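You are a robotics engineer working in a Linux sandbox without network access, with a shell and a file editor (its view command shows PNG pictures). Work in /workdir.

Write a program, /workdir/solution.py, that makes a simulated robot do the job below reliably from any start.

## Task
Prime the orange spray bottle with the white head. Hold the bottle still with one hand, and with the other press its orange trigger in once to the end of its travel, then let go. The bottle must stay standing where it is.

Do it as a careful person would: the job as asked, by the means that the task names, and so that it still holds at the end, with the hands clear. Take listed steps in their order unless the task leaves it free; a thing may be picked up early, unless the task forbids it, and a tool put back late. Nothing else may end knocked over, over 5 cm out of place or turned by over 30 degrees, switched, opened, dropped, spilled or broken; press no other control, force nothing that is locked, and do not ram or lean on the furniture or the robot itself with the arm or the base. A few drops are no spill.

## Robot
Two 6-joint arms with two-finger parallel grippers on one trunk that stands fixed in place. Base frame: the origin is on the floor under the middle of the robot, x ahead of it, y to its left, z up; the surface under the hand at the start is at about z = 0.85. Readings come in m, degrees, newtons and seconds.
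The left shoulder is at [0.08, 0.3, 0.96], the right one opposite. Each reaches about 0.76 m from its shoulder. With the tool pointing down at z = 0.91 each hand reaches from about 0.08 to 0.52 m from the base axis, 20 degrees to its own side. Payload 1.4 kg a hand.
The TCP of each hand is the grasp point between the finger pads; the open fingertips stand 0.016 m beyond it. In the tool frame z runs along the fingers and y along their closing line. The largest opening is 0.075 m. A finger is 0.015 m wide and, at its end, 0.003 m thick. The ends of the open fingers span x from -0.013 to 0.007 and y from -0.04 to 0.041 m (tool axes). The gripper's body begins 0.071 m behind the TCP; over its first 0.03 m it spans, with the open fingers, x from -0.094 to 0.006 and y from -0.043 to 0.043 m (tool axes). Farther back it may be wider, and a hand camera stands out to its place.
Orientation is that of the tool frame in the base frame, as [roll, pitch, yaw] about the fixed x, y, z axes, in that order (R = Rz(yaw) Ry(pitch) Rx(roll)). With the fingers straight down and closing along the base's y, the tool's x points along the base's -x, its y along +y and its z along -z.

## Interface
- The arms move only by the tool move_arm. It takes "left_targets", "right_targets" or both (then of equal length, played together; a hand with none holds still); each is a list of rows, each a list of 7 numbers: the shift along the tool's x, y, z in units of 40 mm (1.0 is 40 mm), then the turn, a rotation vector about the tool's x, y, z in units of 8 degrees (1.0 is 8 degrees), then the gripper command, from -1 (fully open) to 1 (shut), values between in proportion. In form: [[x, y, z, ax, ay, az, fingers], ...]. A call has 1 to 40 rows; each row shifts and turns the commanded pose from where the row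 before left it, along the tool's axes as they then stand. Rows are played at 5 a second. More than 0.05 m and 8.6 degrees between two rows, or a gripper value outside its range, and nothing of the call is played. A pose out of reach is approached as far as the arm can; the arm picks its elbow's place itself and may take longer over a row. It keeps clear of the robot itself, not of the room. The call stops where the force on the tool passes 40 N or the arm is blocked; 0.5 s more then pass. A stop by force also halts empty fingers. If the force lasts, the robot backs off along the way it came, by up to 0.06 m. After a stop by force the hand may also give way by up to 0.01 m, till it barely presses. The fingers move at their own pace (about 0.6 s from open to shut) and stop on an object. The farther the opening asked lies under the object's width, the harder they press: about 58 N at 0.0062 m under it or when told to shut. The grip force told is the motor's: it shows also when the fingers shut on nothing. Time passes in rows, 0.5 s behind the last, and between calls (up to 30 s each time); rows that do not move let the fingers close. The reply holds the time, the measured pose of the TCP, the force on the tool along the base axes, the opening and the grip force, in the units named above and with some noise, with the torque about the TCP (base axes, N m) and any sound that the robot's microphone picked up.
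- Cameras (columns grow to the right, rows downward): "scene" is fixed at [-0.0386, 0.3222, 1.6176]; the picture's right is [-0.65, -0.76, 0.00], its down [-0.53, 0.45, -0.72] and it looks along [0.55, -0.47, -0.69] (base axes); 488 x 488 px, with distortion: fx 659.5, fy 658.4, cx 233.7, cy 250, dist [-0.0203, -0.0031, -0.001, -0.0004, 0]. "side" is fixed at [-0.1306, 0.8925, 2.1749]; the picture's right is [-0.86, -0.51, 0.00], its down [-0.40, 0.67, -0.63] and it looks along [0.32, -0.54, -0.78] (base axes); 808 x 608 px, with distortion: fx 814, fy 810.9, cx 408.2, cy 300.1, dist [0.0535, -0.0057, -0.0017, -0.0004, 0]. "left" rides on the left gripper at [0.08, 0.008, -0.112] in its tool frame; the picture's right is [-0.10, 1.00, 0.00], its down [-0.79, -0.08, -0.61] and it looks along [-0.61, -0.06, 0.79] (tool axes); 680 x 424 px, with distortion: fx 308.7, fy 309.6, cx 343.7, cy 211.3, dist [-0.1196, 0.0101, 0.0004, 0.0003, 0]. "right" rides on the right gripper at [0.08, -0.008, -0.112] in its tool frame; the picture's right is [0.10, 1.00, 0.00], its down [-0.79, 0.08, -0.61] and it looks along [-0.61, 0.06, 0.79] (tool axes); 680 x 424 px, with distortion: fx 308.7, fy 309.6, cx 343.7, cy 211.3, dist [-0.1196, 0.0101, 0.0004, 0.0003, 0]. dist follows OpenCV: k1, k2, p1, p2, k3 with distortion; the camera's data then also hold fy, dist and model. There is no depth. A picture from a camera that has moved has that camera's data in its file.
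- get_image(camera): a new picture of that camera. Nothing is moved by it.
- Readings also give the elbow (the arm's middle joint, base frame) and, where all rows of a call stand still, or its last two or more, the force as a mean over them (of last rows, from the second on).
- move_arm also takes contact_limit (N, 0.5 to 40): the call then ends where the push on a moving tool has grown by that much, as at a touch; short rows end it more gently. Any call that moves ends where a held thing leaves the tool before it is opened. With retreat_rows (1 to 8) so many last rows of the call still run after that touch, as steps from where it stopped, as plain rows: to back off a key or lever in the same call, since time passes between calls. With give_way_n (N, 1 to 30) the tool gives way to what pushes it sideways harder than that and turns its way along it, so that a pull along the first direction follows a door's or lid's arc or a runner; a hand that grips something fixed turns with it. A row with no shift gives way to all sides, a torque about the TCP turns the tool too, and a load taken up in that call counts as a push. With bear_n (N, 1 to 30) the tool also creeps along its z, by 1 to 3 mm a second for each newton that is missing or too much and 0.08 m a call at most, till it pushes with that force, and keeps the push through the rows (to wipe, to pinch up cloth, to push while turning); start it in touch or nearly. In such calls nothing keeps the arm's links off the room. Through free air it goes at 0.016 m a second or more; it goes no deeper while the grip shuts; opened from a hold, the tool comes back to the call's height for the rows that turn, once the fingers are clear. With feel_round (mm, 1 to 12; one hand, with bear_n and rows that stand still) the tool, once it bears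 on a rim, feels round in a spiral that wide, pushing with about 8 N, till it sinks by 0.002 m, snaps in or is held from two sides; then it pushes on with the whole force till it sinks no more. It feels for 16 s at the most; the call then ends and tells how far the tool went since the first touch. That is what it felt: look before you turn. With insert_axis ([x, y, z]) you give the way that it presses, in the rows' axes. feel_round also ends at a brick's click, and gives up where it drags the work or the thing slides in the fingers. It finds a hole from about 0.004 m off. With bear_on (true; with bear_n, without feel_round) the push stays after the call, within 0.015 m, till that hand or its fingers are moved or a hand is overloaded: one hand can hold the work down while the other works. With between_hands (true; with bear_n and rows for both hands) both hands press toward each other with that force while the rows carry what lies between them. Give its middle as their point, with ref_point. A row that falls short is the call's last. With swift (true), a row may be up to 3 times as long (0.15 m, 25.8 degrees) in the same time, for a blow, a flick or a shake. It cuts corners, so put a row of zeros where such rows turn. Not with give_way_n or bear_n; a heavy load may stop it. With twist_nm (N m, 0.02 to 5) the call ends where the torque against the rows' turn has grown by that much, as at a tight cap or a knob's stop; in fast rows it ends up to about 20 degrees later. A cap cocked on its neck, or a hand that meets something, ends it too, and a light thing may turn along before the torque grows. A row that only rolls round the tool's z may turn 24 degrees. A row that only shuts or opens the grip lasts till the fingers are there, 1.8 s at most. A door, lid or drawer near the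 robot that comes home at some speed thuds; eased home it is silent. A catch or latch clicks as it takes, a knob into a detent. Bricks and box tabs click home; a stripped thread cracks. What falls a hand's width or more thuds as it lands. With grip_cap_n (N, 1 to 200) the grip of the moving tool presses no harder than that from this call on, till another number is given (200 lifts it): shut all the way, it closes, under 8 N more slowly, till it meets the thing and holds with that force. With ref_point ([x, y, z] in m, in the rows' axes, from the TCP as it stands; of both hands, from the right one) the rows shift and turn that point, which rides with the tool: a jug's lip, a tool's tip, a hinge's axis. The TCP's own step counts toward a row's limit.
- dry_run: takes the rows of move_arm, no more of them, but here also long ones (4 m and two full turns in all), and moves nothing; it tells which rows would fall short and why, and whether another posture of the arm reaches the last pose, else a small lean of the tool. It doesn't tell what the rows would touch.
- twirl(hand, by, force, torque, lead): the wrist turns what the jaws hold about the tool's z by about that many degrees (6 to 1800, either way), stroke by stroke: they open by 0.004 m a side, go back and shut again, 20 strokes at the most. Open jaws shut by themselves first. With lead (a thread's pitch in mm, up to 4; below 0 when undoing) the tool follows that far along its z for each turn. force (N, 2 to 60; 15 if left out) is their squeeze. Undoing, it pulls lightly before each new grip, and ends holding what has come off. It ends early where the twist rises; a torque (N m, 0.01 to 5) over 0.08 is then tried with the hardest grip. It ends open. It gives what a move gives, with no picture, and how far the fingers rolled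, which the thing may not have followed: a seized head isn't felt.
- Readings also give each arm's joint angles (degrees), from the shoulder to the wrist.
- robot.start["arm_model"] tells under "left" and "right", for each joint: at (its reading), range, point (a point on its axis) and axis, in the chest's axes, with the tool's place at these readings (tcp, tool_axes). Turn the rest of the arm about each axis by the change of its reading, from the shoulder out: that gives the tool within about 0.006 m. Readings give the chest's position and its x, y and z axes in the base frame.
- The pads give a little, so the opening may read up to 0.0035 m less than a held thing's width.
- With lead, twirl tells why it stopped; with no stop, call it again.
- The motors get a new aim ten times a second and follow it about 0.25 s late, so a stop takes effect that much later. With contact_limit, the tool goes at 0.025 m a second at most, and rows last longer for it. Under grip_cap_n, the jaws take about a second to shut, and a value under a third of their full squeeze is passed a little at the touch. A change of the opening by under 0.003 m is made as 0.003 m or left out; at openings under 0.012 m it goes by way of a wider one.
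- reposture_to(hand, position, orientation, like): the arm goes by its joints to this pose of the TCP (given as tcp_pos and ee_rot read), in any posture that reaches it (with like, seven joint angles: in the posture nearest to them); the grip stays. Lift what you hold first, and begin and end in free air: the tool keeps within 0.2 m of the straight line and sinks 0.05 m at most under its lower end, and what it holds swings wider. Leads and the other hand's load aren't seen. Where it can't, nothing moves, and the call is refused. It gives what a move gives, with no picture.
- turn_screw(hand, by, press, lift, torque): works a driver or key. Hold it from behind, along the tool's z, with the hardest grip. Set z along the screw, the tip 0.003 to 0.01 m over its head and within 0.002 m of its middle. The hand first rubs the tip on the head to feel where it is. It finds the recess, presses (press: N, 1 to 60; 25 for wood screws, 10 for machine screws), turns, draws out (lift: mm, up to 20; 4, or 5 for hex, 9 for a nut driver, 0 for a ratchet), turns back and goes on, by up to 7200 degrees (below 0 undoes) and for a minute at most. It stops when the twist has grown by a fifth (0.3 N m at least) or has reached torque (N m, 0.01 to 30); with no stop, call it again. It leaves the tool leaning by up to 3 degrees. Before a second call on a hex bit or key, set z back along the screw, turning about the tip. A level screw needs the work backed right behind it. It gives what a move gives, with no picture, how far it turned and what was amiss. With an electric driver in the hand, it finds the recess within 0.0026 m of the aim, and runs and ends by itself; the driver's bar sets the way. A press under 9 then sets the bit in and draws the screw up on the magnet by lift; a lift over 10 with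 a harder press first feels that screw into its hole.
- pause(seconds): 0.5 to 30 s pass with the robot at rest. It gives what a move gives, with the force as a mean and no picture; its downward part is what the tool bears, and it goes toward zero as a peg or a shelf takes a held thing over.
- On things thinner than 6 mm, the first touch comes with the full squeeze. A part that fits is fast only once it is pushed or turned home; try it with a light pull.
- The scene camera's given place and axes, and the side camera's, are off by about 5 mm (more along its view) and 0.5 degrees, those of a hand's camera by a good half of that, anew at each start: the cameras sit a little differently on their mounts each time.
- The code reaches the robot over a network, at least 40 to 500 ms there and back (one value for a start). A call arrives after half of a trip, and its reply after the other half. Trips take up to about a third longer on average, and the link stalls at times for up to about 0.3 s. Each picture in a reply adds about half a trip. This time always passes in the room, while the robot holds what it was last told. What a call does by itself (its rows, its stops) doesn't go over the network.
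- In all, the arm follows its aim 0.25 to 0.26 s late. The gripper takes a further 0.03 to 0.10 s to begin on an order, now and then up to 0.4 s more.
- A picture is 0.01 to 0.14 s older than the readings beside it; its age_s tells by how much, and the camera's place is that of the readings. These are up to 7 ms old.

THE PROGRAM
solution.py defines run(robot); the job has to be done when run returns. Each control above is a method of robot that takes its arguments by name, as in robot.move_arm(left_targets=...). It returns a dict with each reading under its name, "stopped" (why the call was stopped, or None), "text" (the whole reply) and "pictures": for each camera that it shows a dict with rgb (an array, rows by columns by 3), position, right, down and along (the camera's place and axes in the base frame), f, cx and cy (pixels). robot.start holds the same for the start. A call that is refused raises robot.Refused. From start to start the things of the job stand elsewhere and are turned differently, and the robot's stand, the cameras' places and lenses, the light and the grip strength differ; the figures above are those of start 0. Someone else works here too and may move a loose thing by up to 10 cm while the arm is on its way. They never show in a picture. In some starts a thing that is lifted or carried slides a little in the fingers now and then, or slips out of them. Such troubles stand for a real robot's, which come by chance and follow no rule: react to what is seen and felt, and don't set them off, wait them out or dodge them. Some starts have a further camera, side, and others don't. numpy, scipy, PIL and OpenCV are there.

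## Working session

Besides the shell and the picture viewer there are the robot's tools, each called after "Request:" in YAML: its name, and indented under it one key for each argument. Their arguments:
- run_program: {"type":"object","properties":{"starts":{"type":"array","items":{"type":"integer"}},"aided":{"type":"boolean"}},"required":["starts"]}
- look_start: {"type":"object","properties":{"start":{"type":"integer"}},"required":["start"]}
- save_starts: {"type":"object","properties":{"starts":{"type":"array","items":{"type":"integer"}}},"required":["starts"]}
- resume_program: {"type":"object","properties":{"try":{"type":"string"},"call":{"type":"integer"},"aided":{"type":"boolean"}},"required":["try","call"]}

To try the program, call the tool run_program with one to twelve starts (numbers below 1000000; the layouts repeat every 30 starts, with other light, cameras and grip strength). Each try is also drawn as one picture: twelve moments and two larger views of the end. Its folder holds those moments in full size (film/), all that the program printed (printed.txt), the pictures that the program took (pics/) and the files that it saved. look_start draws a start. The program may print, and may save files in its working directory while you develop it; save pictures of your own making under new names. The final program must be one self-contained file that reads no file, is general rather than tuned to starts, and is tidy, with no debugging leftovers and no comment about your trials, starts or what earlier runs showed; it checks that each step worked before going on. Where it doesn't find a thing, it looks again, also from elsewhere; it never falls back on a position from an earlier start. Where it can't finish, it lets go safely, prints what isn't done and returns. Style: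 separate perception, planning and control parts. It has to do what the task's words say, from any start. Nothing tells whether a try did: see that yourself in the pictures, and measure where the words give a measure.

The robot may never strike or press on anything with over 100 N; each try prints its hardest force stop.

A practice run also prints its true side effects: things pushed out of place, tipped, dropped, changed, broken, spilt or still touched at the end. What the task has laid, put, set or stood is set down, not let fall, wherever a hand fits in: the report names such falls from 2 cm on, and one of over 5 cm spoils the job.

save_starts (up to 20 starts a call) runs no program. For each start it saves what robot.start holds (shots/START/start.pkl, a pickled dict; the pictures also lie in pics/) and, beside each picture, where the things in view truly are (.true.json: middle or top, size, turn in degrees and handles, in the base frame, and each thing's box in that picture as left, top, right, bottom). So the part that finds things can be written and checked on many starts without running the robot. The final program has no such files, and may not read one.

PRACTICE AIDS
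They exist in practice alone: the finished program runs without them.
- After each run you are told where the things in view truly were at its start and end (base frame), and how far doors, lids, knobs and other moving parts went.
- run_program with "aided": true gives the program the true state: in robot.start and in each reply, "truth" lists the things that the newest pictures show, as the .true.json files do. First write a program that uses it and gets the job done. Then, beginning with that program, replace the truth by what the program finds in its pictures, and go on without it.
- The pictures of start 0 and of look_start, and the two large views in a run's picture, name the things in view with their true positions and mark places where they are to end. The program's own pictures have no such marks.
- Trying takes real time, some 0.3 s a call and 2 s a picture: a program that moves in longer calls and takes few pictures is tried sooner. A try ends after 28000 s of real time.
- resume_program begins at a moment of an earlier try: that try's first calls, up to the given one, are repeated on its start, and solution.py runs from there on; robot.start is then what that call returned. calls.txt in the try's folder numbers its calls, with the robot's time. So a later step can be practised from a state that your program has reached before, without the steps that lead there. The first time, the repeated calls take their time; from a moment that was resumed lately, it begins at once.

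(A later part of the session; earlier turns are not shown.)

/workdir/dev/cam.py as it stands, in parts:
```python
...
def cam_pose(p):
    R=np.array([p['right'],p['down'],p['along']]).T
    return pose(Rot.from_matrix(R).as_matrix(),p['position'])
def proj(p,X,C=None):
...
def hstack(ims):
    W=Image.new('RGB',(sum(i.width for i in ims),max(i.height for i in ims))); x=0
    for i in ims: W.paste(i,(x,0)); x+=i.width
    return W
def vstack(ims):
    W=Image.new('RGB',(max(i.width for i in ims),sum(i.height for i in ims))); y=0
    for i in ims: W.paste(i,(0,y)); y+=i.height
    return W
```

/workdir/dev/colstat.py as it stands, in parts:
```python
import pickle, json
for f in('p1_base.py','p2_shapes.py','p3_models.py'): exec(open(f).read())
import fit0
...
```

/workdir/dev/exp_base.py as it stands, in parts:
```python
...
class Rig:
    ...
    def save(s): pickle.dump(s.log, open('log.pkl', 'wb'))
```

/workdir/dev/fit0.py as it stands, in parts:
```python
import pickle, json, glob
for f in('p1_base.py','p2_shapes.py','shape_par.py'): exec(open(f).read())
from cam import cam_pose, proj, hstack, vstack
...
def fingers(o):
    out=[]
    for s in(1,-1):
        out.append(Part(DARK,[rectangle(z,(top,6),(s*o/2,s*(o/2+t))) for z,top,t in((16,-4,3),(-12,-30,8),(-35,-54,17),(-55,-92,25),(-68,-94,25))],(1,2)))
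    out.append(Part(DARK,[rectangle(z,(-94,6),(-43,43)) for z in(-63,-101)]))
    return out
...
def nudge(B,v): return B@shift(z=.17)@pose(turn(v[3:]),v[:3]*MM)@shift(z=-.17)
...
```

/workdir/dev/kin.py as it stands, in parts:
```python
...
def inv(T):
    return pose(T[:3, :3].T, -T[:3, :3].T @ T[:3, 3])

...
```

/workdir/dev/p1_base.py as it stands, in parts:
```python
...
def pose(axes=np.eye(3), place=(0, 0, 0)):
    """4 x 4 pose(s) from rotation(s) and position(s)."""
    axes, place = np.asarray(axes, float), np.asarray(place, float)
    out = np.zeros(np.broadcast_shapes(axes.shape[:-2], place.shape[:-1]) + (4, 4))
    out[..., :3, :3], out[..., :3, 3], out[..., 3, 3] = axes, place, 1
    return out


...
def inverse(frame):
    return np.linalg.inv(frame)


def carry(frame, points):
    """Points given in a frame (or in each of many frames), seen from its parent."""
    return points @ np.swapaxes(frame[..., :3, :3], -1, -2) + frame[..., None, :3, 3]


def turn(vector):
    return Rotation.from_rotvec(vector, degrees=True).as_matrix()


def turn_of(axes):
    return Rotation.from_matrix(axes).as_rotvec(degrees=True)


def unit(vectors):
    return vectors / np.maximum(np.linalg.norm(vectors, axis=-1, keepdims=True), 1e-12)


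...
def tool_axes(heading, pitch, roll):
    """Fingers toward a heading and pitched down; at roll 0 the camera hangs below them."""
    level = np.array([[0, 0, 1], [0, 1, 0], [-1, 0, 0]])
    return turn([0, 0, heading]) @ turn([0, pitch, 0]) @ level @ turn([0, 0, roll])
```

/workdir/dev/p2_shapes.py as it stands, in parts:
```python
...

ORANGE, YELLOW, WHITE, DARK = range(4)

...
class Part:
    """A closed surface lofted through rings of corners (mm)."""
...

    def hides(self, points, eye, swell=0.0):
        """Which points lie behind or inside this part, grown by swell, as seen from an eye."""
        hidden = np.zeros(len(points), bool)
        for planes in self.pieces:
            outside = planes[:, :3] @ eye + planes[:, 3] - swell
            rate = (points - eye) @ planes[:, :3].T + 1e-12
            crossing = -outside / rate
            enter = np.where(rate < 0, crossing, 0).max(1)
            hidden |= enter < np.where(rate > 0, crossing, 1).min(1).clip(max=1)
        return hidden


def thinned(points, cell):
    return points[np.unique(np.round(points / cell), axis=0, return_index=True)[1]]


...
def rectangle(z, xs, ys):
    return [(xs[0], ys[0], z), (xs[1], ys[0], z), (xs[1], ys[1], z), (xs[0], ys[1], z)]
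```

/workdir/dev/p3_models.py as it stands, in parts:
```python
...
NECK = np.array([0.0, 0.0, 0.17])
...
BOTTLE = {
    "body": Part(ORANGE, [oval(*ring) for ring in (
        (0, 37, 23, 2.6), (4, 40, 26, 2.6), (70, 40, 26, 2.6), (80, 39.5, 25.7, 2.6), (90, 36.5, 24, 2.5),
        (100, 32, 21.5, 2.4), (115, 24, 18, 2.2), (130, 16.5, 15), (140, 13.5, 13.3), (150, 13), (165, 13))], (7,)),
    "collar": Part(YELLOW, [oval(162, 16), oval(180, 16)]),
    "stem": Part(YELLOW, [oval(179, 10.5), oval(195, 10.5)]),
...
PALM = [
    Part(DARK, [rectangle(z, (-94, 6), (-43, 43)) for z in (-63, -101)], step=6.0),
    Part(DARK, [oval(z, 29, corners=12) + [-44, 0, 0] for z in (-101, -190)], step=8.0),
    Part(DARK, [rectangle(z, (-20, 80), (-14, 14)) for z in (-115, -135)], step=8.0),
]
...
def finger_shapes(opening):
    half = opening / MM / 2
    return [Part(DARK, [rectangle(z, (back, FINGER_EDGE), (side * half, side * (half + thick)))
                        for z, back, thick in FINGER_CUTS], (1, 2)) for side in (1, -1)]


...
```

View /workdir/dev/m1.png

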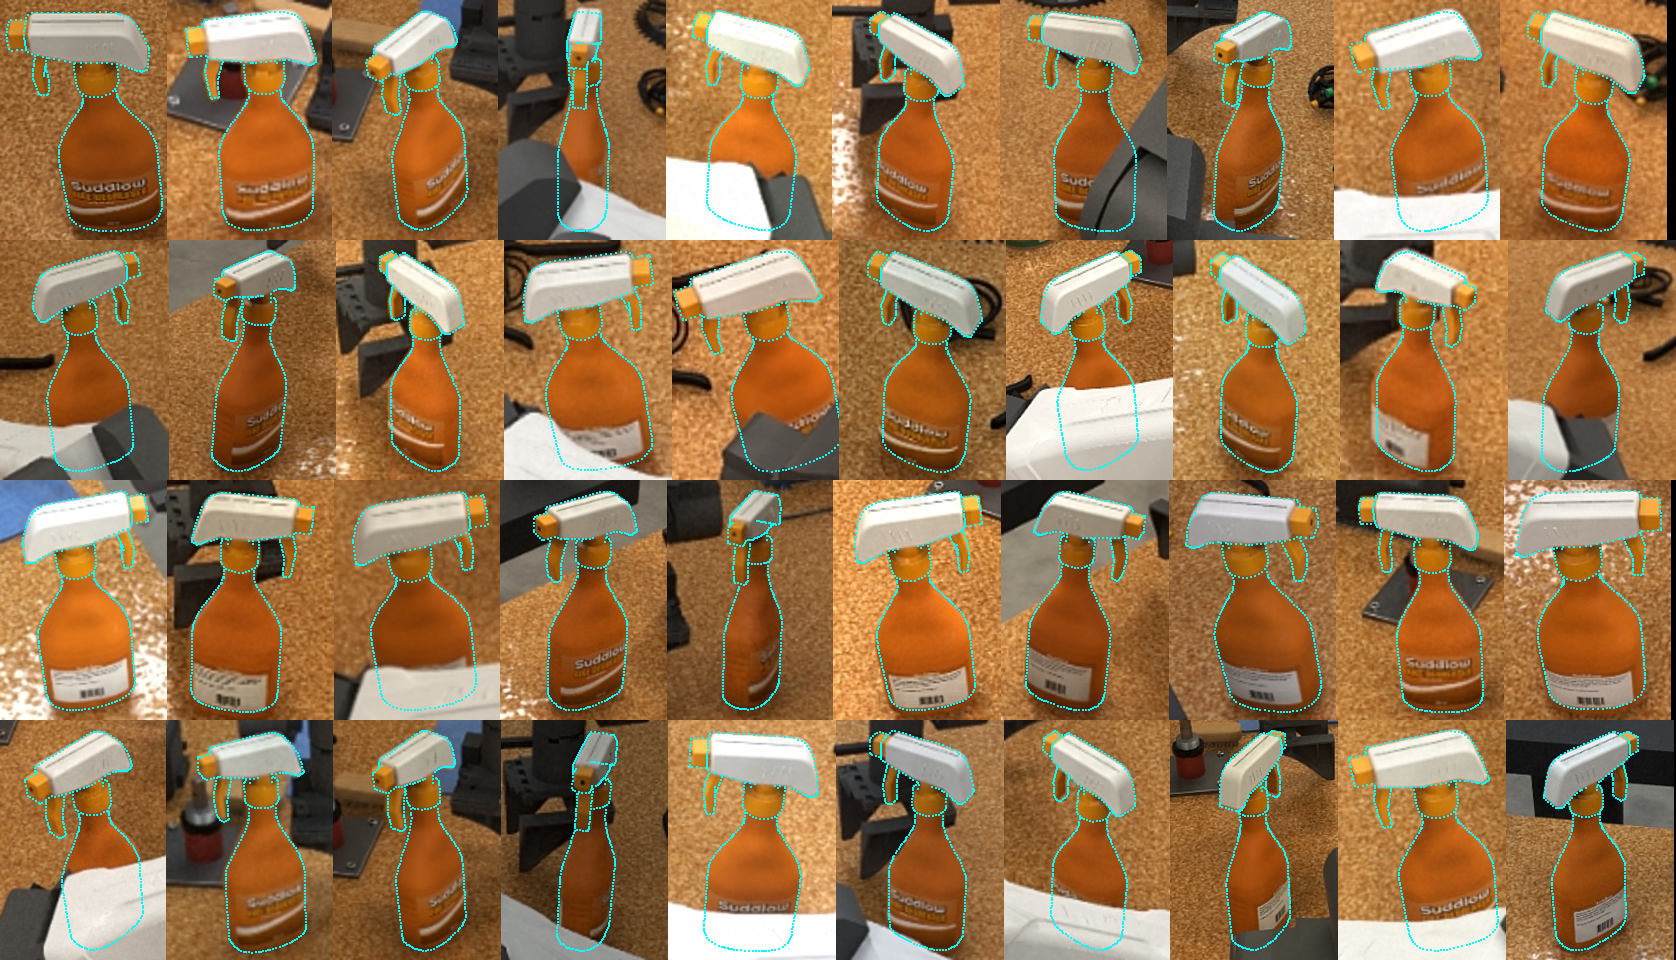

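```bash
cd /workdir/dev; python - <<'E'
import re
s=open('p2_shapes.py').read()
s=s.replace("ORANGE, YELLOW, WHITE, DARK = range(4)","ORANGE, WHITE, DARK = range(3)")
open('p2_shapes.py','w').write(s)
s=open('p3_models.py').read()
s=s.replace("YELLOW","ORANGE").replace("(140, 13.5, 13.3), (150, 13), (165, 13))], (7,))","(140, 13.5, 13.3), (150, 13), (165, 13))], (6, 7, 8))")
open('p3_models.py','w').write(s)
s=open('shape_par.py').read().replace('YELLOW','ORANGE').replace(',(7,))',',(6,7,8))')
open('shape_par.py','w').write(s)
E
cat > p4_see.py <<'E'
# -------------------------------------------------------------------------- perception

def ramp(values, none, full):
    return np.clip((values - none) / (full - none), 0, 1)


def grid(*axes):
    return np.array(list(product(*axes)), float)


class View:
    """A picture with its camera and with the hands that may stand in its way."""

    def __init__(self, picture, mount_error=np.eye(4), hands=()):
        """hands: for each its tool pose, its opening and how far it may be from there."""
        self.camera = camera_pose(picture) @ mount_error
        self.eye = self.camera[:3, 3]
        self.focal = np.array([picture["f"], picture.get("fy", picture["f"])])
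        self.centre = np.array([picture["cx"], picture["cy"]])
        self.distortion = picture.get("dist", np.zeros(5))
        self.size = np.array(picture["rgb"].shape[1::-1])
        self.hands = hands
        rgb = cv2.GaussianBlur(picture["rgb"].astype(np.float32), (0, 0), 0.6) + 12
        red, green, blue = np.log(rgb).transpose(2, 0, 1)
        light = rgb.mean(2)
        self.tones = np.dstack([0.6 * np.log(light), 1.5 * (red - green), green - blue])
        neutral = ramp(red - blue, 0.65, 0.35)
        self.colours = np.dstack([ramp(red - blue, 0.9, 1.35), neutral * ramp(light, 70, 115), ramp(light, 130, 80)])

    def project(self, points):
        local = (points - self.eye) @ self.camera[:3, :3]
        x, y = (np.clip(local[..., i] / np.maximum(local[..., 2], MM), -1.7, 1.7) for i in (0, 1))
        k1, k2, p1, p2, k3 = self.distortion
        r2 = x * x + y * y
        gain = 1 + r2 * (k1 + r2 * (k2 + r2 * k3)) + 2 * p1 * y + 2 * p2 * x
        return np.stack([x * gain + p2 * r2, y * gain + p1 * r2], -1) * self.focal + self.centre

    def pixels_per_mm(self, point):
        return self.focal[0] * MM / np.linalg.norm(point - self.eye)

    def outline(self, parts, frame, spacing):
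        """Silhouette points of a thing that are in sight, a few pixels apart, with their normals and colours."""
        eye = carry(inverse(frame), self.eye[None])[0]
        found = [part.outline(eye) for part in parts]
        points, normals = (np.vstack(column) for column in zip(*found))
        owner = np.repeat(np.arange(len(parts)), [len(edge) for edge, _ in found])
        pixels = self.project(carry(frame, points))
        keep = np.unique(np.c_[owner, np.round(pixels / spacing)], axis=0, return_index=True)[1]
        keep = keep[((pixels[keep] > 4) & (pixels[keep] < self.size - 5)).all(1)]
        for number, part in enumerate(parts):
            keep = keep[~part.hides(points[keep], eye, np.where(owner[keep] == number, -0.8, 0.4) * MM)]
        for tool, opening, doubt in self.hands:
            to_tool = inverse(tool) @ frame
            for part in finger_shapes(round(opening, 3)) + PALM[:1]:
                keep = keep[~part.hides(carry(to_tool, points[keep]), carry(to_tool, eye[None])[0], doubt)]
        colours = np.array([part.colour for part in parts])[owner[keep]]
        return carry(frame, points[keep]), normals[keep] @ frame[:3, :3].T, colours

    def find_edges(self, points, normals, colours, reach):
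        """For each outline point: its normal in the picture, the pixels to the best edge along it, its weight."""
        pixels = self.project(points)
        across = unit(self.project(points + 0.1 * MM * normals) - pixels)
        steps = np.arange(-reach - 2.5, reach + 2.6, 0.5)
        lines = pixels[:, None] + across[:, None] * steps[:, None]
        along = (across[:, ::-1] * [1, -1])[:, None]
        tones = np.mean([sample(self.tones, lines + a * along) for a in (-1.5, 0, 1.5)], 0)
        inside = sample(self.colours, lines)[np.arange(len(points)), :, colours]
        strength = np.linalg.norm(tones[:, 7:-3] - tones[:, 3:-7], axis=-1) * (0.3 + 0.7 * inside[:, :-10])
        steps = steps[5:-5]
        best = (strength * np.exp(-0.5 * (steps / reach) ** 2))[:, 1:-1].argmax(1) + 1
        before, peak, after = (strength[np.arange(len(best)), best + i] for i in (-1, 0, 1))
        offset = steps[best] + np.clip(0.25 * (before - after) / (before - 2 * peak + after - 1e-9), -0.25, 0.25)
        return across, offset, ramp(peak, 0.02, 0.2) * (peak >= np.maximum(before, after))


def camera_pose(picture):
    axes = np.array([picture[name] for name in ("right", "down", "along")]).T
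    return pose(Rotation.from_matrix(axes).as_matrix(), picture["position"])


def sample(image, pixels):
    return cv2.remap(image, pixels.astype(np.float32), None, cv2.INTER_LINEAR)


def nudged(frame, pivot, change):
    """A frame shifted (mm) and turned (degrees) about a point of its own, along the base axes."""
    centre = carry(frame, pivot[None])[0]
    return pose(turn(change[3:]), centre + change[:3] * MM) @ pose(place=-centre) @ frame


def spread(*deviations):
    """The covariance of a nudge."""
    return np.diag(np.square(deviations, dtype=float))


@dataclass
class Belief:
    frame: np.ndarray
    doubt: np.ndarray       # covariance of a nudge of the frame
    support: float = 0.0    # share of the outline that lies on edges in the picture

    def loosened(self, mm, degrees):
        return Belief(self.frame, self.doubt + spread(*[mm] * 3, *[degrees] * 3))


def fit(view, parts, pivot, prior, reaches, change=np.zeros(6)):
    """Draw a thing's outline onto the picture's edges, searching so many pixels far in each round."""
    stiffness = firmness = np.linalg.inv(prior.doubt)
    support = 0.0
    for reach in reaches:
        frame = nudged(prior.frame, pivot, change)
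        points, normals, colours = view.outline(parts, frame, 3.0)
        if len(points) < 30:
            return Belief(prior.frame, prior.doubt)
        across, offsets, weights = view.find_edges(points, normals, colours, reach)
        pixels = view.project(points)
        slopes = np.array([((view.project(points + step) - pixels) * across).sum(1) for step in np.eye(3) * MM]).T
        slopes = np.c_[slopes, np.radians(np.cross(points - carry(frame, pivot[None]), slopes) / MM)]
        step = np.zeros(6)
        for _ in range(6):
            trust = weights / (1 + ((offsets - slopes @ step) / max(0.6, reach / 3)) ** 2) / 2.0 ** 2
            firmness = stiffness + slopes.T * trust @ slopes
            step = np.linalg.solve(firmness, slopes.T * trust @ offsets - stiffness @ change)
        change = change + step
        support = np.mean(weights * (abs(offsets - slopes @ step) < 1.2))
    return Belief(nudged(prior.frame, pivot, change), np.linalg.inv(firmness), support)


def likeness(view, bottle, shifts):
    """For each shift of the bottle, how much more the inside of its outline has its colours than the outside."""
    scale = view.pixels_per_mm(carry(bottle, NECK[None])[0])
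    points, normals, colours = view.outline(list(BOTTLE.values()), bottle, 5 * scale)
    if len(points) < 30:
        return np.zeros(len(shifts))
    inside, outside = (sample(view.colours, view.project(points + side * 3 * MM * normals + shifts[:, None]))
                       [:, np.arange(len(points)), colours] for side in (-1, 1))
    weights = ramp(points[:, 2] - bottle[2, 3], -0.05, 0.16)
    return (inside - 0.8 * outside) @ weights / weights.sum()


def head_spots(view, count=6):
    """Places on the bench over which something small and white stands above something orange."""
    xs, ys = np.arange(0.3, 0.8, 0.005), np.arange(-0.45, 0.45, 0.005)
    feet = grid(xs, ys, [BENCH_Z]).reshape(len(xs), len(ys), 3)
    scale = view.pixels_per_mm(feet.mean((0, 1)) + NECK)
    white = cv2.GaussianBlur(view.colours[..., WHITE], (0, 0), 3 * scale)
    disc = cv2.getStructuringElement(cv2.MORPH_ELLIPSE, (int(60 * scale) | 1,) * 2)
    small = cv2.morphologyEx(white, cv2.MORPH_TOPHAT, disc)
    orange = np.mean([sample(view.colours[..., ORANGE].copy(), view.project(feet + z * UP))
                      for z in np.arange(0.09, 0.17, 0.01)], 0)
    score = cv2.GaussianBlur(sample(small, view.project(feet + 0.21 * UP)) * (0.2 + orange), (0, 0), 1.5)
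    peaks = (score == cv2.dilate(score, np.ones((9, 9)))) & (score > 0.05)
    return feet[peaks][np.argsort(-score[peaks])[:count]]


def search_bench(view):
    """The best place for the bottle anywhere on the bench in this view, with its likeness."""
    shifts = grid(*[np.arange(-24, 25, 4)] * 2, [0]) * MM
    best, most = None, 0.0
    for foot, heading in product(head_spots(view), range(0, 360, 12)):
        bottle = pose(turn([0, 0, heading]), foot)
        scores = likeness(view, bottle, shifts)
        if scores.max() > most:
            best, most = pose(place=shifts[scores.argmax()]) @ bottle, scores.max()
    if best is None:
        return None, 0.0
    return fit(view, list(BOTTLE.values()), NECK, Belief(best, spread(8, 8, 0.5, 0.5, 0.5, 10)), (4, 3, 2, 2)), most


def mount_error(picture, tool, opening):
    """How a hand camera truly sits against its given place, from where it sees its own fingers."""
    view = View(picture)
    pivot = carry(inverse(tool), view.eye[None])[0]
    tips = finger_shapes(round(opening, 3))
    seen = fit(view, tips, pivot, Belief(tool, spread(3, 3, 3, 0.3, 0.3, 0.3)), (12, 8, 4, 2, 2))
    return inverse(view.camera) @ tool @ inverse(seen.frame) @ view.camera, seen.support
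E
python - <<'E'
s=open('/workdir/dev/p2_shapes.py').read()
old=s[s.index("    def hides("):s.index("def thinned")]
new='''    def hides(self, points, eye, swell):
        """Which points lie behind or inside this part, grown by swell, as seen from an eye."""
        hidden = np.zeros(len(points), bool)
        for planes in self.pieces:
            outside = planes[:, :3] @ eye + planes[:, 3] - np.reshape(swell, (-1, 1))
            rate = (points - eye) @ planes[:, :3].T + 1e-12
            crossing = -outside / rate
            enter = np.where(rate < 0, crossing, 0).max(1)
            hidden |= enter < np.where(rate > 0, crossing, 1).min(1).clip(max=1)
        return hidden


'''
open('/workdir/dev/p2_shapes.py','w').write(s.replace(old,new))
E
cat > lib.py <<'E'
import pickle, json, time, sys, glob, os
D=os.path.dirname(os.path.abspath(__file__))
for f in sorted(glob.glob(D+'/p[0-9]_*.py')): exec(compile(open(f).read(),f,'exec'))
from cam import hstack, vstack
from PIL import Image, ImageDraw
def truthB(t):
    R=turn([0,0,t['yaw']+180]); return pose(R,np.r_[t['centre'][:2],.85]-R[:,0]*.0095)
def start(i): return pickle.load(open(f'{D}/../shots/{i}/start.pkl','rb'))
def truth(i): return truthB([t for t in json.load(open(f'{D}/../shots/{i}/pics/000_scene.true.json'))['things'] if t['name'].endswith('degreaser bottle')][0])
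def toolof(s,h): return pose(Rotation.from_euler('xyz',s[h+'_ee_rot'],degrees=True).as_matrix(),s[h+'_tcp_pos'])
def overlay(rgb,view,B,parts=None,size=420,flip=False,text='',aspect=.7):
    X,N,L=view.outline(parts or list(BOTTLE.values()),B,3.); x=view.project(X)
    if len(x)<3: x=np.array([[0,0],view.size])
    c=(x.min(0)+x.max(0))/2; hh=((x.max(0)-x.min(0))/[aspect,1]).max()*.55; o=np.round(c-[hh*aspect,hh]); W,H=int(hh*2*aspect),int(hh*2); s=size/H
    im=Image.fromarray(rgb).crop((o[0],o[1],o[0]+W,o[1]+H)).resize((int(size*aspect),size),Image.BICUBIC); d=ImageDraw.Draw(im)
    for u,v in (x-o+.5)*s: d.rectangle([u-.5,v-.5,u+.5,v+.5],fill=(0,255,255))
    if flip: im=im.rotate(180)
    d=ImageDraw.Draw(im); d.rectangle([0,0,6*len(text),11],fill=0); d.text((1,0),text,fill=(255,255,0))
    return im
def sheet(ims,n,name='m1.png'): vstack([hstack(ims[i:i+n]) for i in range(0,len(ims),n)]).save(D+'/'+name)
def desc(T):
    z=T[:3,2]; hd=np.degrees(np.arctan2(z[1],z[0])); p=-np.degrees(np.arcsin(z[2])); r=turn_of(tool_axes(hd,p,0).T@T[:3,:3])[2]
    return 'hd%4.0f p%3.0f r%4.0f at %s'%(hd,p,r,(T[:3,3]*1e3).round())
E
cat > t_global.py <<'E'
from lib import *
for i in range(40):
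    s=start(i); B=truth(i); o='%2d'%i
    for c in('scene','side'):
        t0=time.time(); v=View(s['pictures'][c]); b,m=search_bench(v)
        if b is None: o+=' none'; continue
        sp=head_spots(v); rank=np.linalg.norm(sp-B[:3,3],axis=1).argmin()
        o+=' | %s like %.2f sup %.2f rank %d/%d d %s yaw %5.1f %.1fs'%(c,m,b.support,rank,len(sp),((b.frame-B)[:2,3]*1e3).round().astype(int),turn_of(B[:3,:3].T@b.frame[:3,:3])[2],time.time()-t0)
    print(o,flush=True)
E
python t_global.py
```

```text
 0 | scene like 0.81 sup 0.63 rank 0/6 d [13  1] yaw  -2.9 1.9s | side like 0.71 sup 0.60 rank 0/6 d [-13   1] yaw  -2.8 1.4s
 1 | scene like 0.62 sup 0.63 rank 0/6 d [ -2 -17] yaw  -4.1 2.3s | side like 0.79 sup 0.54 rank 0/6 d [-5  0] yaw   0.6 1.6s
 2 | scene like 0.66 sup 0.42 rank 0/6 d [-7 10] yaw  -2.6 2.4s | side like 0.70 sup 0.74 rank 0/6 d [4 0] yaw   1.8 2.0s
 3 | scene like 0.59 sup 0.35 rank 0/6 d [ 5 21] yaw  -0.5 1.9s | side like 0.74 sup 0.56 rank 0/6 d [-5  1] yaw  -0.2 3.2s
 4 | scene like 0.69 sup 0.51 rank 0/6 d [-4 10] yaw  -3.3 1.5s | side like 0.76 sup 0.44 rank 0/6 d [-1  8] yaw  -0.8 2.0s
 5 | scene like 0.76 sup 0.52 rank 0/6 d [ 1 -7] yaw  -2.7 1.5s | side like 0.61 sup 0.62 rank 0/6 d [-9 25] yaw  -3.3 2.3s
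 6 | scene like 0.80 sup 0.54 rank 0/6 d [-10  -5] yaw  -5.1 1.3s | side like 0.64 sup 0.56 rank 0/6 d [-4 -4] yaw   0.5 1.7s
 7 | scene like 0.62 sup 0.54 rank 0/6 d [-10   1] yaw   0.4 1.3s | side like 0.79 sup 0.50 rank 0/6 d [-3  5] yaw   2.5 1.9s
 8 | scene like 0.68 sup 0.42 rank 0/6 d [13 -4] yaw  -2.3 2.3s | side like 0.62 sup 0.46 rank 0/6 d [ 4 -3] yaw   2.2 4.0s
 9 | scene like 0.77 sup 0.55 rank 0/6 d [ -8 -12] yaw  -2.6 2.8s | side like 0.68 sup 0.73 rank 0/6 d [-6  7] yaw  -0.7 1.6s
10 | scene like 0.71 sup 0.54 rank 0/6 d [6 6] yaw   3.8 2.6s | side like 0.66 sup 0.57 rank 0/6 d [-2 -8] yaw  -0.5 4.2s
11 | scene like 0.55 sup 0.61 rank 0/6 d [12 -8] yaw   1.7 2.0s | side like 0.70 sup 0.57 rank 0/6 d [-1 -1] yaw  -2.5 2.9s
12 | scene like 0.73 sup 0.58 rank 0/6 d [-9 -2] yaw  -1.6 2.1s | side like 0.73 sup 0.51 rank 1/6 d [ 1 -1] yaw  -1.0 2.4s
13 | scene like 0.75 sup 0.62 rank 0/6 d [-3 11] yaw   4.6 2.3s | side like 0.66 sup 0.51 rank 0/6 d [0 0] yaw  -3.8 2.6s
14 | scene like 0.71 sup 0.55 rank 0/6 d [ 6 12] yaw  -3.0 2.0s | side like 0.71 sup 0.47 rank 0/6 d [3 3] yaw   2.2 2.4s
15 | scene like 0.83 sup 0.60 rank 0/6 d [-1 -8] yaw  -2.3 1.2s | side like 0.58 sup 0.47 rank 0/6 d [-5 -4] yaw   7.3 2.2s
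16 | scene like 0.68 sup 0.46 rank 0/6 d [-8 18] yaw   2.8 1.2s | side like 0.68 sup 0.61 rank 0/6 d [ 0 -2] yaw  -3.4 2.4s
17 | scene like 0.72 sup 0.61 rank 0/6 d [-2 15] yaw  -1.3 1.8s | side like 0.73 sup 0.67 rank 0/6 d [ -6 -13] yaw  -3.1 2.4s
18 | scene like 0.65 sup 0.62 rank 0/6 d [5 5] yaw  -1.3 1.1s | side like 0.78 sup 0.62 rank 0/6 d [-1  0] yaw   1.0 1.4s
19 | scene like 0.66 sup 0.48 rank 0/6 d [12 13] yaw   2.2 1.1s | side like 0.73 sup 0.62 rank 0/6 d [2 0] yaw  -2.7 1.3s
20 | scene like 0.71 sup 0.64 rank 0/6 d [ 2 -1] yaw   1.4 1.3s | side like 0.74 sup 0.43 rank 1/6 d [ 0 -3] yaw   1.4 1.6s
21 | scene like 0.64 sup 0.67 rank 0/6 d [5 2] yaw   2.4 1.2s | side like 0.76 sup 0.61 rank 0/6 d [-2  2] yaw  -0.4 1.6s
22 | scene like 0.69 sup 0.42 rank 0/6 d [-19  14] yaw   2.8 1.1s | side like 0.69 sup 0.49 rank 0/6 d [ 3 -2] yaw  -1.6 1.3s
23 | scene like 0.76 sup 0.60 rank 0/6 d [10 -4] yaw  -0.2 1.2s | side like 0.77 sup 0.56 rank 0/6 d [-3 -6] yaw  -0.5 1.6s
24 | scene like 0.68 sup 0.60 rank 0/6 d [2 4] yaw   1.1 1.2s | side like 0.83 sup 0.52 rank 0/6 d [-8  0] yaw  -2.7 1.6s
25 | scene like 0.70 sup 0.73 rank 0/6 d [  0 -10] yaw   1.6 1.2s | side like 0.72 sup 0.67 rank 0/6 d [-4  9] yaw   3.2 1.3s
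26 | scene like 0.63 sup 0.64 rank 0/6 d [-1  6] yaw   0.8 1.3s | side like 0.56 sup 0.60 rank 0/6 d [ 2 -2] yaw   1.0 2.3s
27 | scene like 0.80 sup 0.63 rank 0/6 d [ 3 13] yaw   2.7 1.8s | side like 0.29 sup 0.13 rank 1/6 d [54  7] yaw 103.5 1.7s
28 | scene like 0.73 sup 0.61 rank 0/6 d [5 0] yaw  -4.4 1.8s | side like 0.70 sup 0.47 rank 0/6 d [4 4] yaw   1.4 2.0s
29 | scene like 0.74 sup 0.39 rank 0/6 d [-3  1] yaw  -1.9 1.3s | side like 0.85 sup 0.67 rank 0/6 d [-8 -3] yaw  -4.3 2.0s
30 | scene like 0.67 sup 0.35 rank 0/6 d [1 7] yaw  -1.0 2.0s | side like 0.37 sup 0.19 rank 0/6 d [ 24 -65] yaw 112.5 3.1s
31 | scene like 0.72 sup 0.56 rank 0/6 d [0 8] yaw  -0.9 1.3s | side like 0.76 sup 0.46 rank 0/6 d [-2  0] yaw   1.3 1.5s
32 | scene like 0.61 sup 0.47 rank 0/6 d [-1  1] yaw  -3.2 1.3s | side like 0.72 sup 0.61 rank 0/6 d [9 0] yaw   2.7 1.5s
33 | scene like 0.57 sup 0.45 rank 0/6 d [ 0 11] yaw   0.8 1.2s | side like 0.76 sup 0.60 rank 0/6 d [5 0] yaw  -1.7 2.4s
34 | scene like 0.73 sup 0.45 rank 0/6 d [-1 -1] yaw  -4.0 1.4s | side like 0.61 sup 0.51 rank 0/6 d [5 7] yaw  -1.4 3.4s
35 | scene like 0.79 sup 0.55 rank 0/6 d [-17  -8] yaw  -2.1 1.9s | side like 0.65 sup 0.54 rank 0/6 d [-13   9] yaw  -2.2 2.2s
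36 | scene like 0.74 sup 0.48 rank 0/6 d [-6 -3] yaw  -2.7 1.2s | side like 0.62 sup 0.44 rank 0/6 d [-4  6] yaw  -3.4 2.5s
37 | scene like 0.64 sup 0.62 rank 0/6 d [5 7] yaw   1.3 2.6s | side like 0.78 sup 0.49 rank 0/6 d [-1  1] yaw  -0.6 3.9s
38 | scene like 0.82 sup 0.47 rank 0/6 d [-4  3] yaw  -2.5 4.4s | side like 0.59 sup 0.58 rank 0/6 d [ 0 -5] yaw   2.2 2.3s
39 | scene like 0.71 sup 0.61 rank 0/6 d [-3  1] yaw   3.0 2.9s | side like 0.76 sup 0.68 rank 0/6 d [ 3 12] yaw  -3.7 3.8s
```

```bash
cd /workdir/dev; cat > t_mount.py <<'E'
from lib import *
R=[];ims=[]
for i in range(40):
    s=start(i)
    for h in HANDS:
        p=s['pictures'][h]; T=toolof(s,h); E,q=mount_error(p,T,OPEN)
        C=camera_pose(p); Ttrue=C@inverse(E)@inverse(C)@T   # where hand appears
        d=(inverse(T)@Ttrue); R.append(np.r_[d[:3,3]*1e3,turn_of(d[:3,:3]),E[:3,3]*1e3,q])
        if q<.6 or i<3:
            v=View(p,E); ims.append(overlay(p['rgb'],v,T,finger_shapes(OPEN),250,text='%d %s %.2f'%(i,h,q),aspect=2.2))
R=np.array(R); np.set_printoptions(precision=2,suppress=True,linewidth=150)
for k in(0,1): print(R[k::2].mean(0),'\n',R[k::2].std(0))
print(np.sort(R[:,-1])[:12],abs(R).max(0)); sheet(ims[:15],3)
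E
python t_mount.py
```

```text
[-0.36 -0.45 -0.4   0.02 -0.07  0.01  0.38 -0.4   0.07  0.33] 
 [2.03 1.76 2.03 0.07 0.05 0.05 1.65 1.68 2.26 0.06]
[-0.89  0.15  0.11  0.02 -0.06 -0.01 -0.09 -0.49 -0.64  0.33] 
 [2.57 2.04 2.22 0.1  0.04 0.05 1.92 1.74 2.85 0.07]
[0.19 0.19 0.2  0.21 0.22 0.24 0.24 0.25 0.25 0.25 0.26 0.26] [7.25 5.1  5.45 0.2  0.16 0.14 4.31 4.62 7.26 0.48]
```

View /workdir/dev/m1.png

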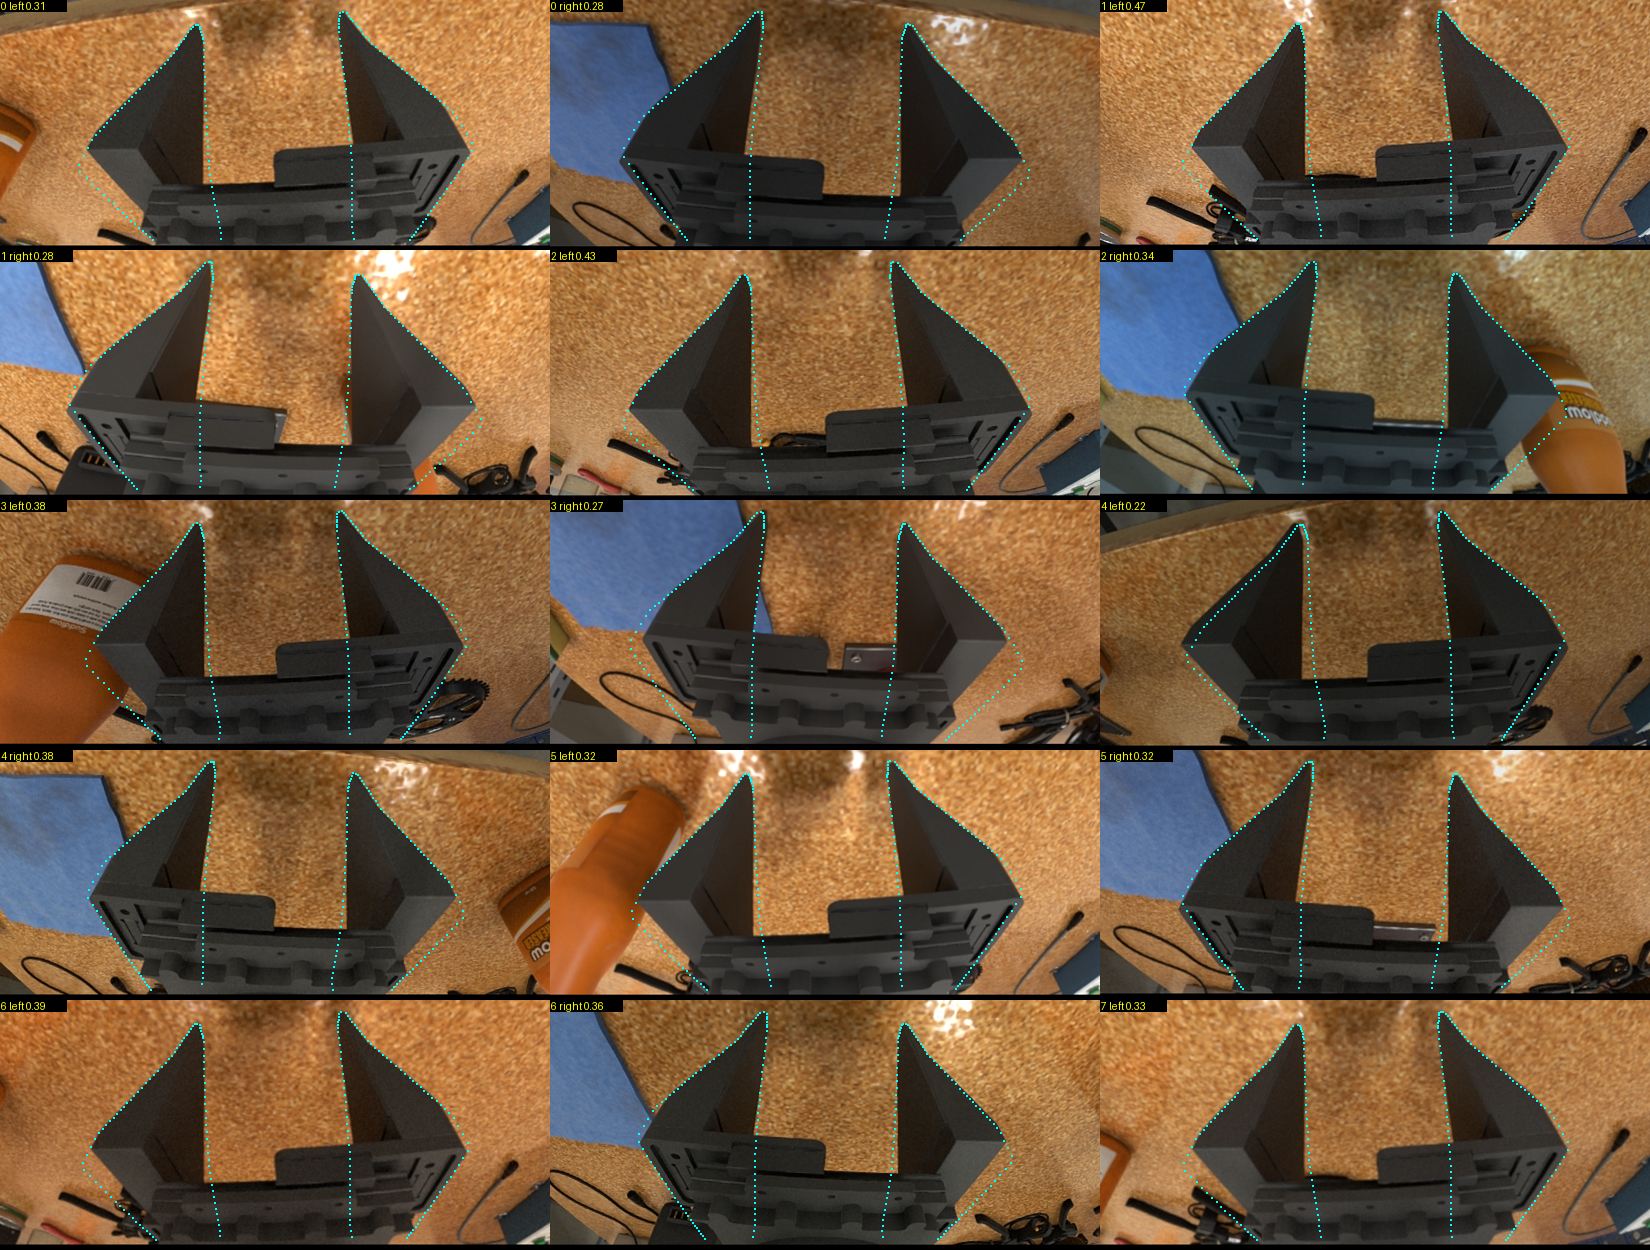

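```bash
cd /workdir/dev; cat > bundle.py <<'E'
from lib import *
np.set_printoptions(precision=2,suppress=True,linewidth=170)
def bundle(make,P,sig,views,pivot,rounds=4,reach=2.5,select=None,verbose=True):
    """views: list of [View, prior Belief, change]; sig: dict of free parameter sigmas"""
    P=dict(P); P00=dict(P); keys=list(sig); n=len(keys)
    for it in range(rounds):
        parts=make(P); pert=[make({**P,k:P[k]+.4}) for k in keys]
        H=np.diag([1/sig[k]**2 for k in keys]); g=-H@np.array([P[k]-P00[k] for k in keys]); sup=[]
        for V in views:
            view,prior,ch=V[:3]; pv=pivot(view,prior) if callable(pivot) else pivot
            b=fit(view,parts,pv,prior,(reach*1.5,reach,2),ch)
            c0=carry(prior.frame,pv[None])[0]; ch=np.r_[(carry(b.frame,pv[None])[0]-c0)/MM,turn_of(b.frame[:3,:3]@prior.frame[:3,:3].T)]; V[2]=ch; sup.append(b.support)
            X,N,L=view.outline(parts,b.frame,3.)
            if len(X)<30: continue
            a,d,w=view.find_edges(X,N,L,reach); x=view.project(X)
            S=np.array([((view.project(X+s)-x)*a).sum(1) for s in np.eye(3)*MM]).T
            J=np.c_[S,np.radians(np.cross(X-carry(b.frame,pv[None]),S)/MM)]
            eye=carry(inverse(b.frame),view.eye[None])[0]; Xl=carry(inverse(b.frame),X); Nl=N@b.frame[:3,:3]
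            base=[q.outline(eye)[0] for q in parts]; own=np.array([cKDTree(o).query(Xl)[0] if len(o) else np.full(len(Xl),9.) for o in base]).argmin(0)
            K=np.zeros((len(X),n))
            for j,pp in enumerate(pert):
                for m,q in enumerate(pp):
                    if q.edges.shape==parts[m].edges.shape:
                        if np.allclose(q.edges,parts[m].edges) or not (own==m).any(): continue
                        idx=cKDTree(parts[m].edges).query(Xl[own==m])[1]; dx=q.edges[idx]-Xl[own==m]
                    elif (own==m).any():
                        o=q.outline(eye)[0]; dx=o[cKDTree(o).query(Xl[own==m])[1]]-Xl[own==m]
                    else: continue
                    K[own==m,j]=np.clip((dx*Nl[own==m]).sum(1)/MM/.4,-1.2,1.2)*(S*N).sum(1)[own==m]
            t=w/(1+(d/1.)**2)/4
            St=np.linalg.inv(prior.doubt); A=St+J.T*t@J; Bm=J.T*t@K; ga=J.T*t@d-St@ch
            H+=K.T*t@K-Bm.T@np.linalg.solve(A,Bm); g+=K.T*t@d-Bm.T@np.linalg.solve(A,ga)
        st=np.linalg.solve(H,g)
        for k,x in zip(keys,st): P[k]=round(float(P[k]+1.3*x),2)
        if verbose: print('support %.3f min %.2f step %.2f'%(np.mean(sup),min(sup),abs(st).max()),flush=True)
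    sd=np.sqrt(np.diag(np.linalg.inv(H)))
    print(' '.join('%s=%.1f(%+.1f±%.1f)'%(k,P[k],P[k]-P00[k],e) for k,e in zip(keys,sd)))
    return P
E
cat > b_finger.py <<'E'
from bundle import *
def make(P):
    g=type('o',(),P)
    cuts=((16,g.b0,g.e0,g.i0,g.o0),(8,-13,6,g.i1,g.o1),(-12,-30,6,g.i2,g.o2),(-35,-54,6,g.i3,g.o3),(-45,-70,6,g.i4,g.o4))
    return [Part(DARK,[rectangle(z,(b,e),(s*(37.5+i),s*(37.5+o))) for z,b,e,i,o in cuts],(1,2,3),step=2.) for s in(1,-1)]
P=dict(b0=-4,e0=6,i0=0,o0=3,i1=0,o1=4.5,i2=0,o2=8,i3=0,o3=17,i4=0,o4=21)
views=[]
for i in range(40):
    s=start(i)
    for h in HANDS:
        v=View(s['pictures'][h]); T=toolof(s,h); pv=carry(inverse(T),v.eye[None])[0]; pr=Belief(T,spread(2,2,2,.3,.3,.3))
        b=fit(v,make(P),pv,pr,(16,12,8,4,2)); views.append([v,pr,np.r_[(carry(b.frame,pv[None])[0]-v.eye)/MM,turn_of(b.frame[:3,:3]@T[:3,:3].T)],s['pictures'][h]['rgb']])
piv=lambda v,pr: carry(inverse(pr.frame),v.eye[None])[0]
P=bundle(make,P,{k:2 for k in P},views,piv,8)
R=np.array([V[2] for V in views]); print(R[::2].mean(0),R[1::2].mean(0),R.std(0))
sheet([overlay(V[3],V[0],nudged(V[1].frame,piv(*V[:2]),V[2]),make(P),280,aspect=2.9) for V in views[:10]],2)
E
python b_finger.py
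```

```text
support 0.341 min 0.22 step 0.69
support 0.460 min 0.28 step 0.55
support 0.474 min 0.30 step 0.78
support 0.496 min 0.27 step 0.81
support 0.527 min 0.25 step 0.20
support 0.516 min 0.29 step 0.03
support 0.513 min 0.22 step 0.04
support 0.515 min 0.23 step 0.03
b0=-4.4(-0.4±0.4) e0=5.8(-0.2±0.1) i0=0.1(+0.1±0.0) o0=2.7(-0.3±0.1) i1=0.2(+0.2±0.1) o1=3.9(-0.6±0.1) i2=0.9(+0.9±0.0) o2=7.7(-0.3±0.1) i3=3.2(+3.2±0.1) o3=17.4(+0.4±0.1) i4=-1.1(-1.1±0.2) o4=21.6(+0.6±0.1)
[-0.17 -0.23  1.81 -0.02 -0.06 -0.03] [ 0.65  0.09  0.63 -0.06 -0.07  0.03] [2.57 1.68 2.97 0.13 0.12 0.1 ]
```

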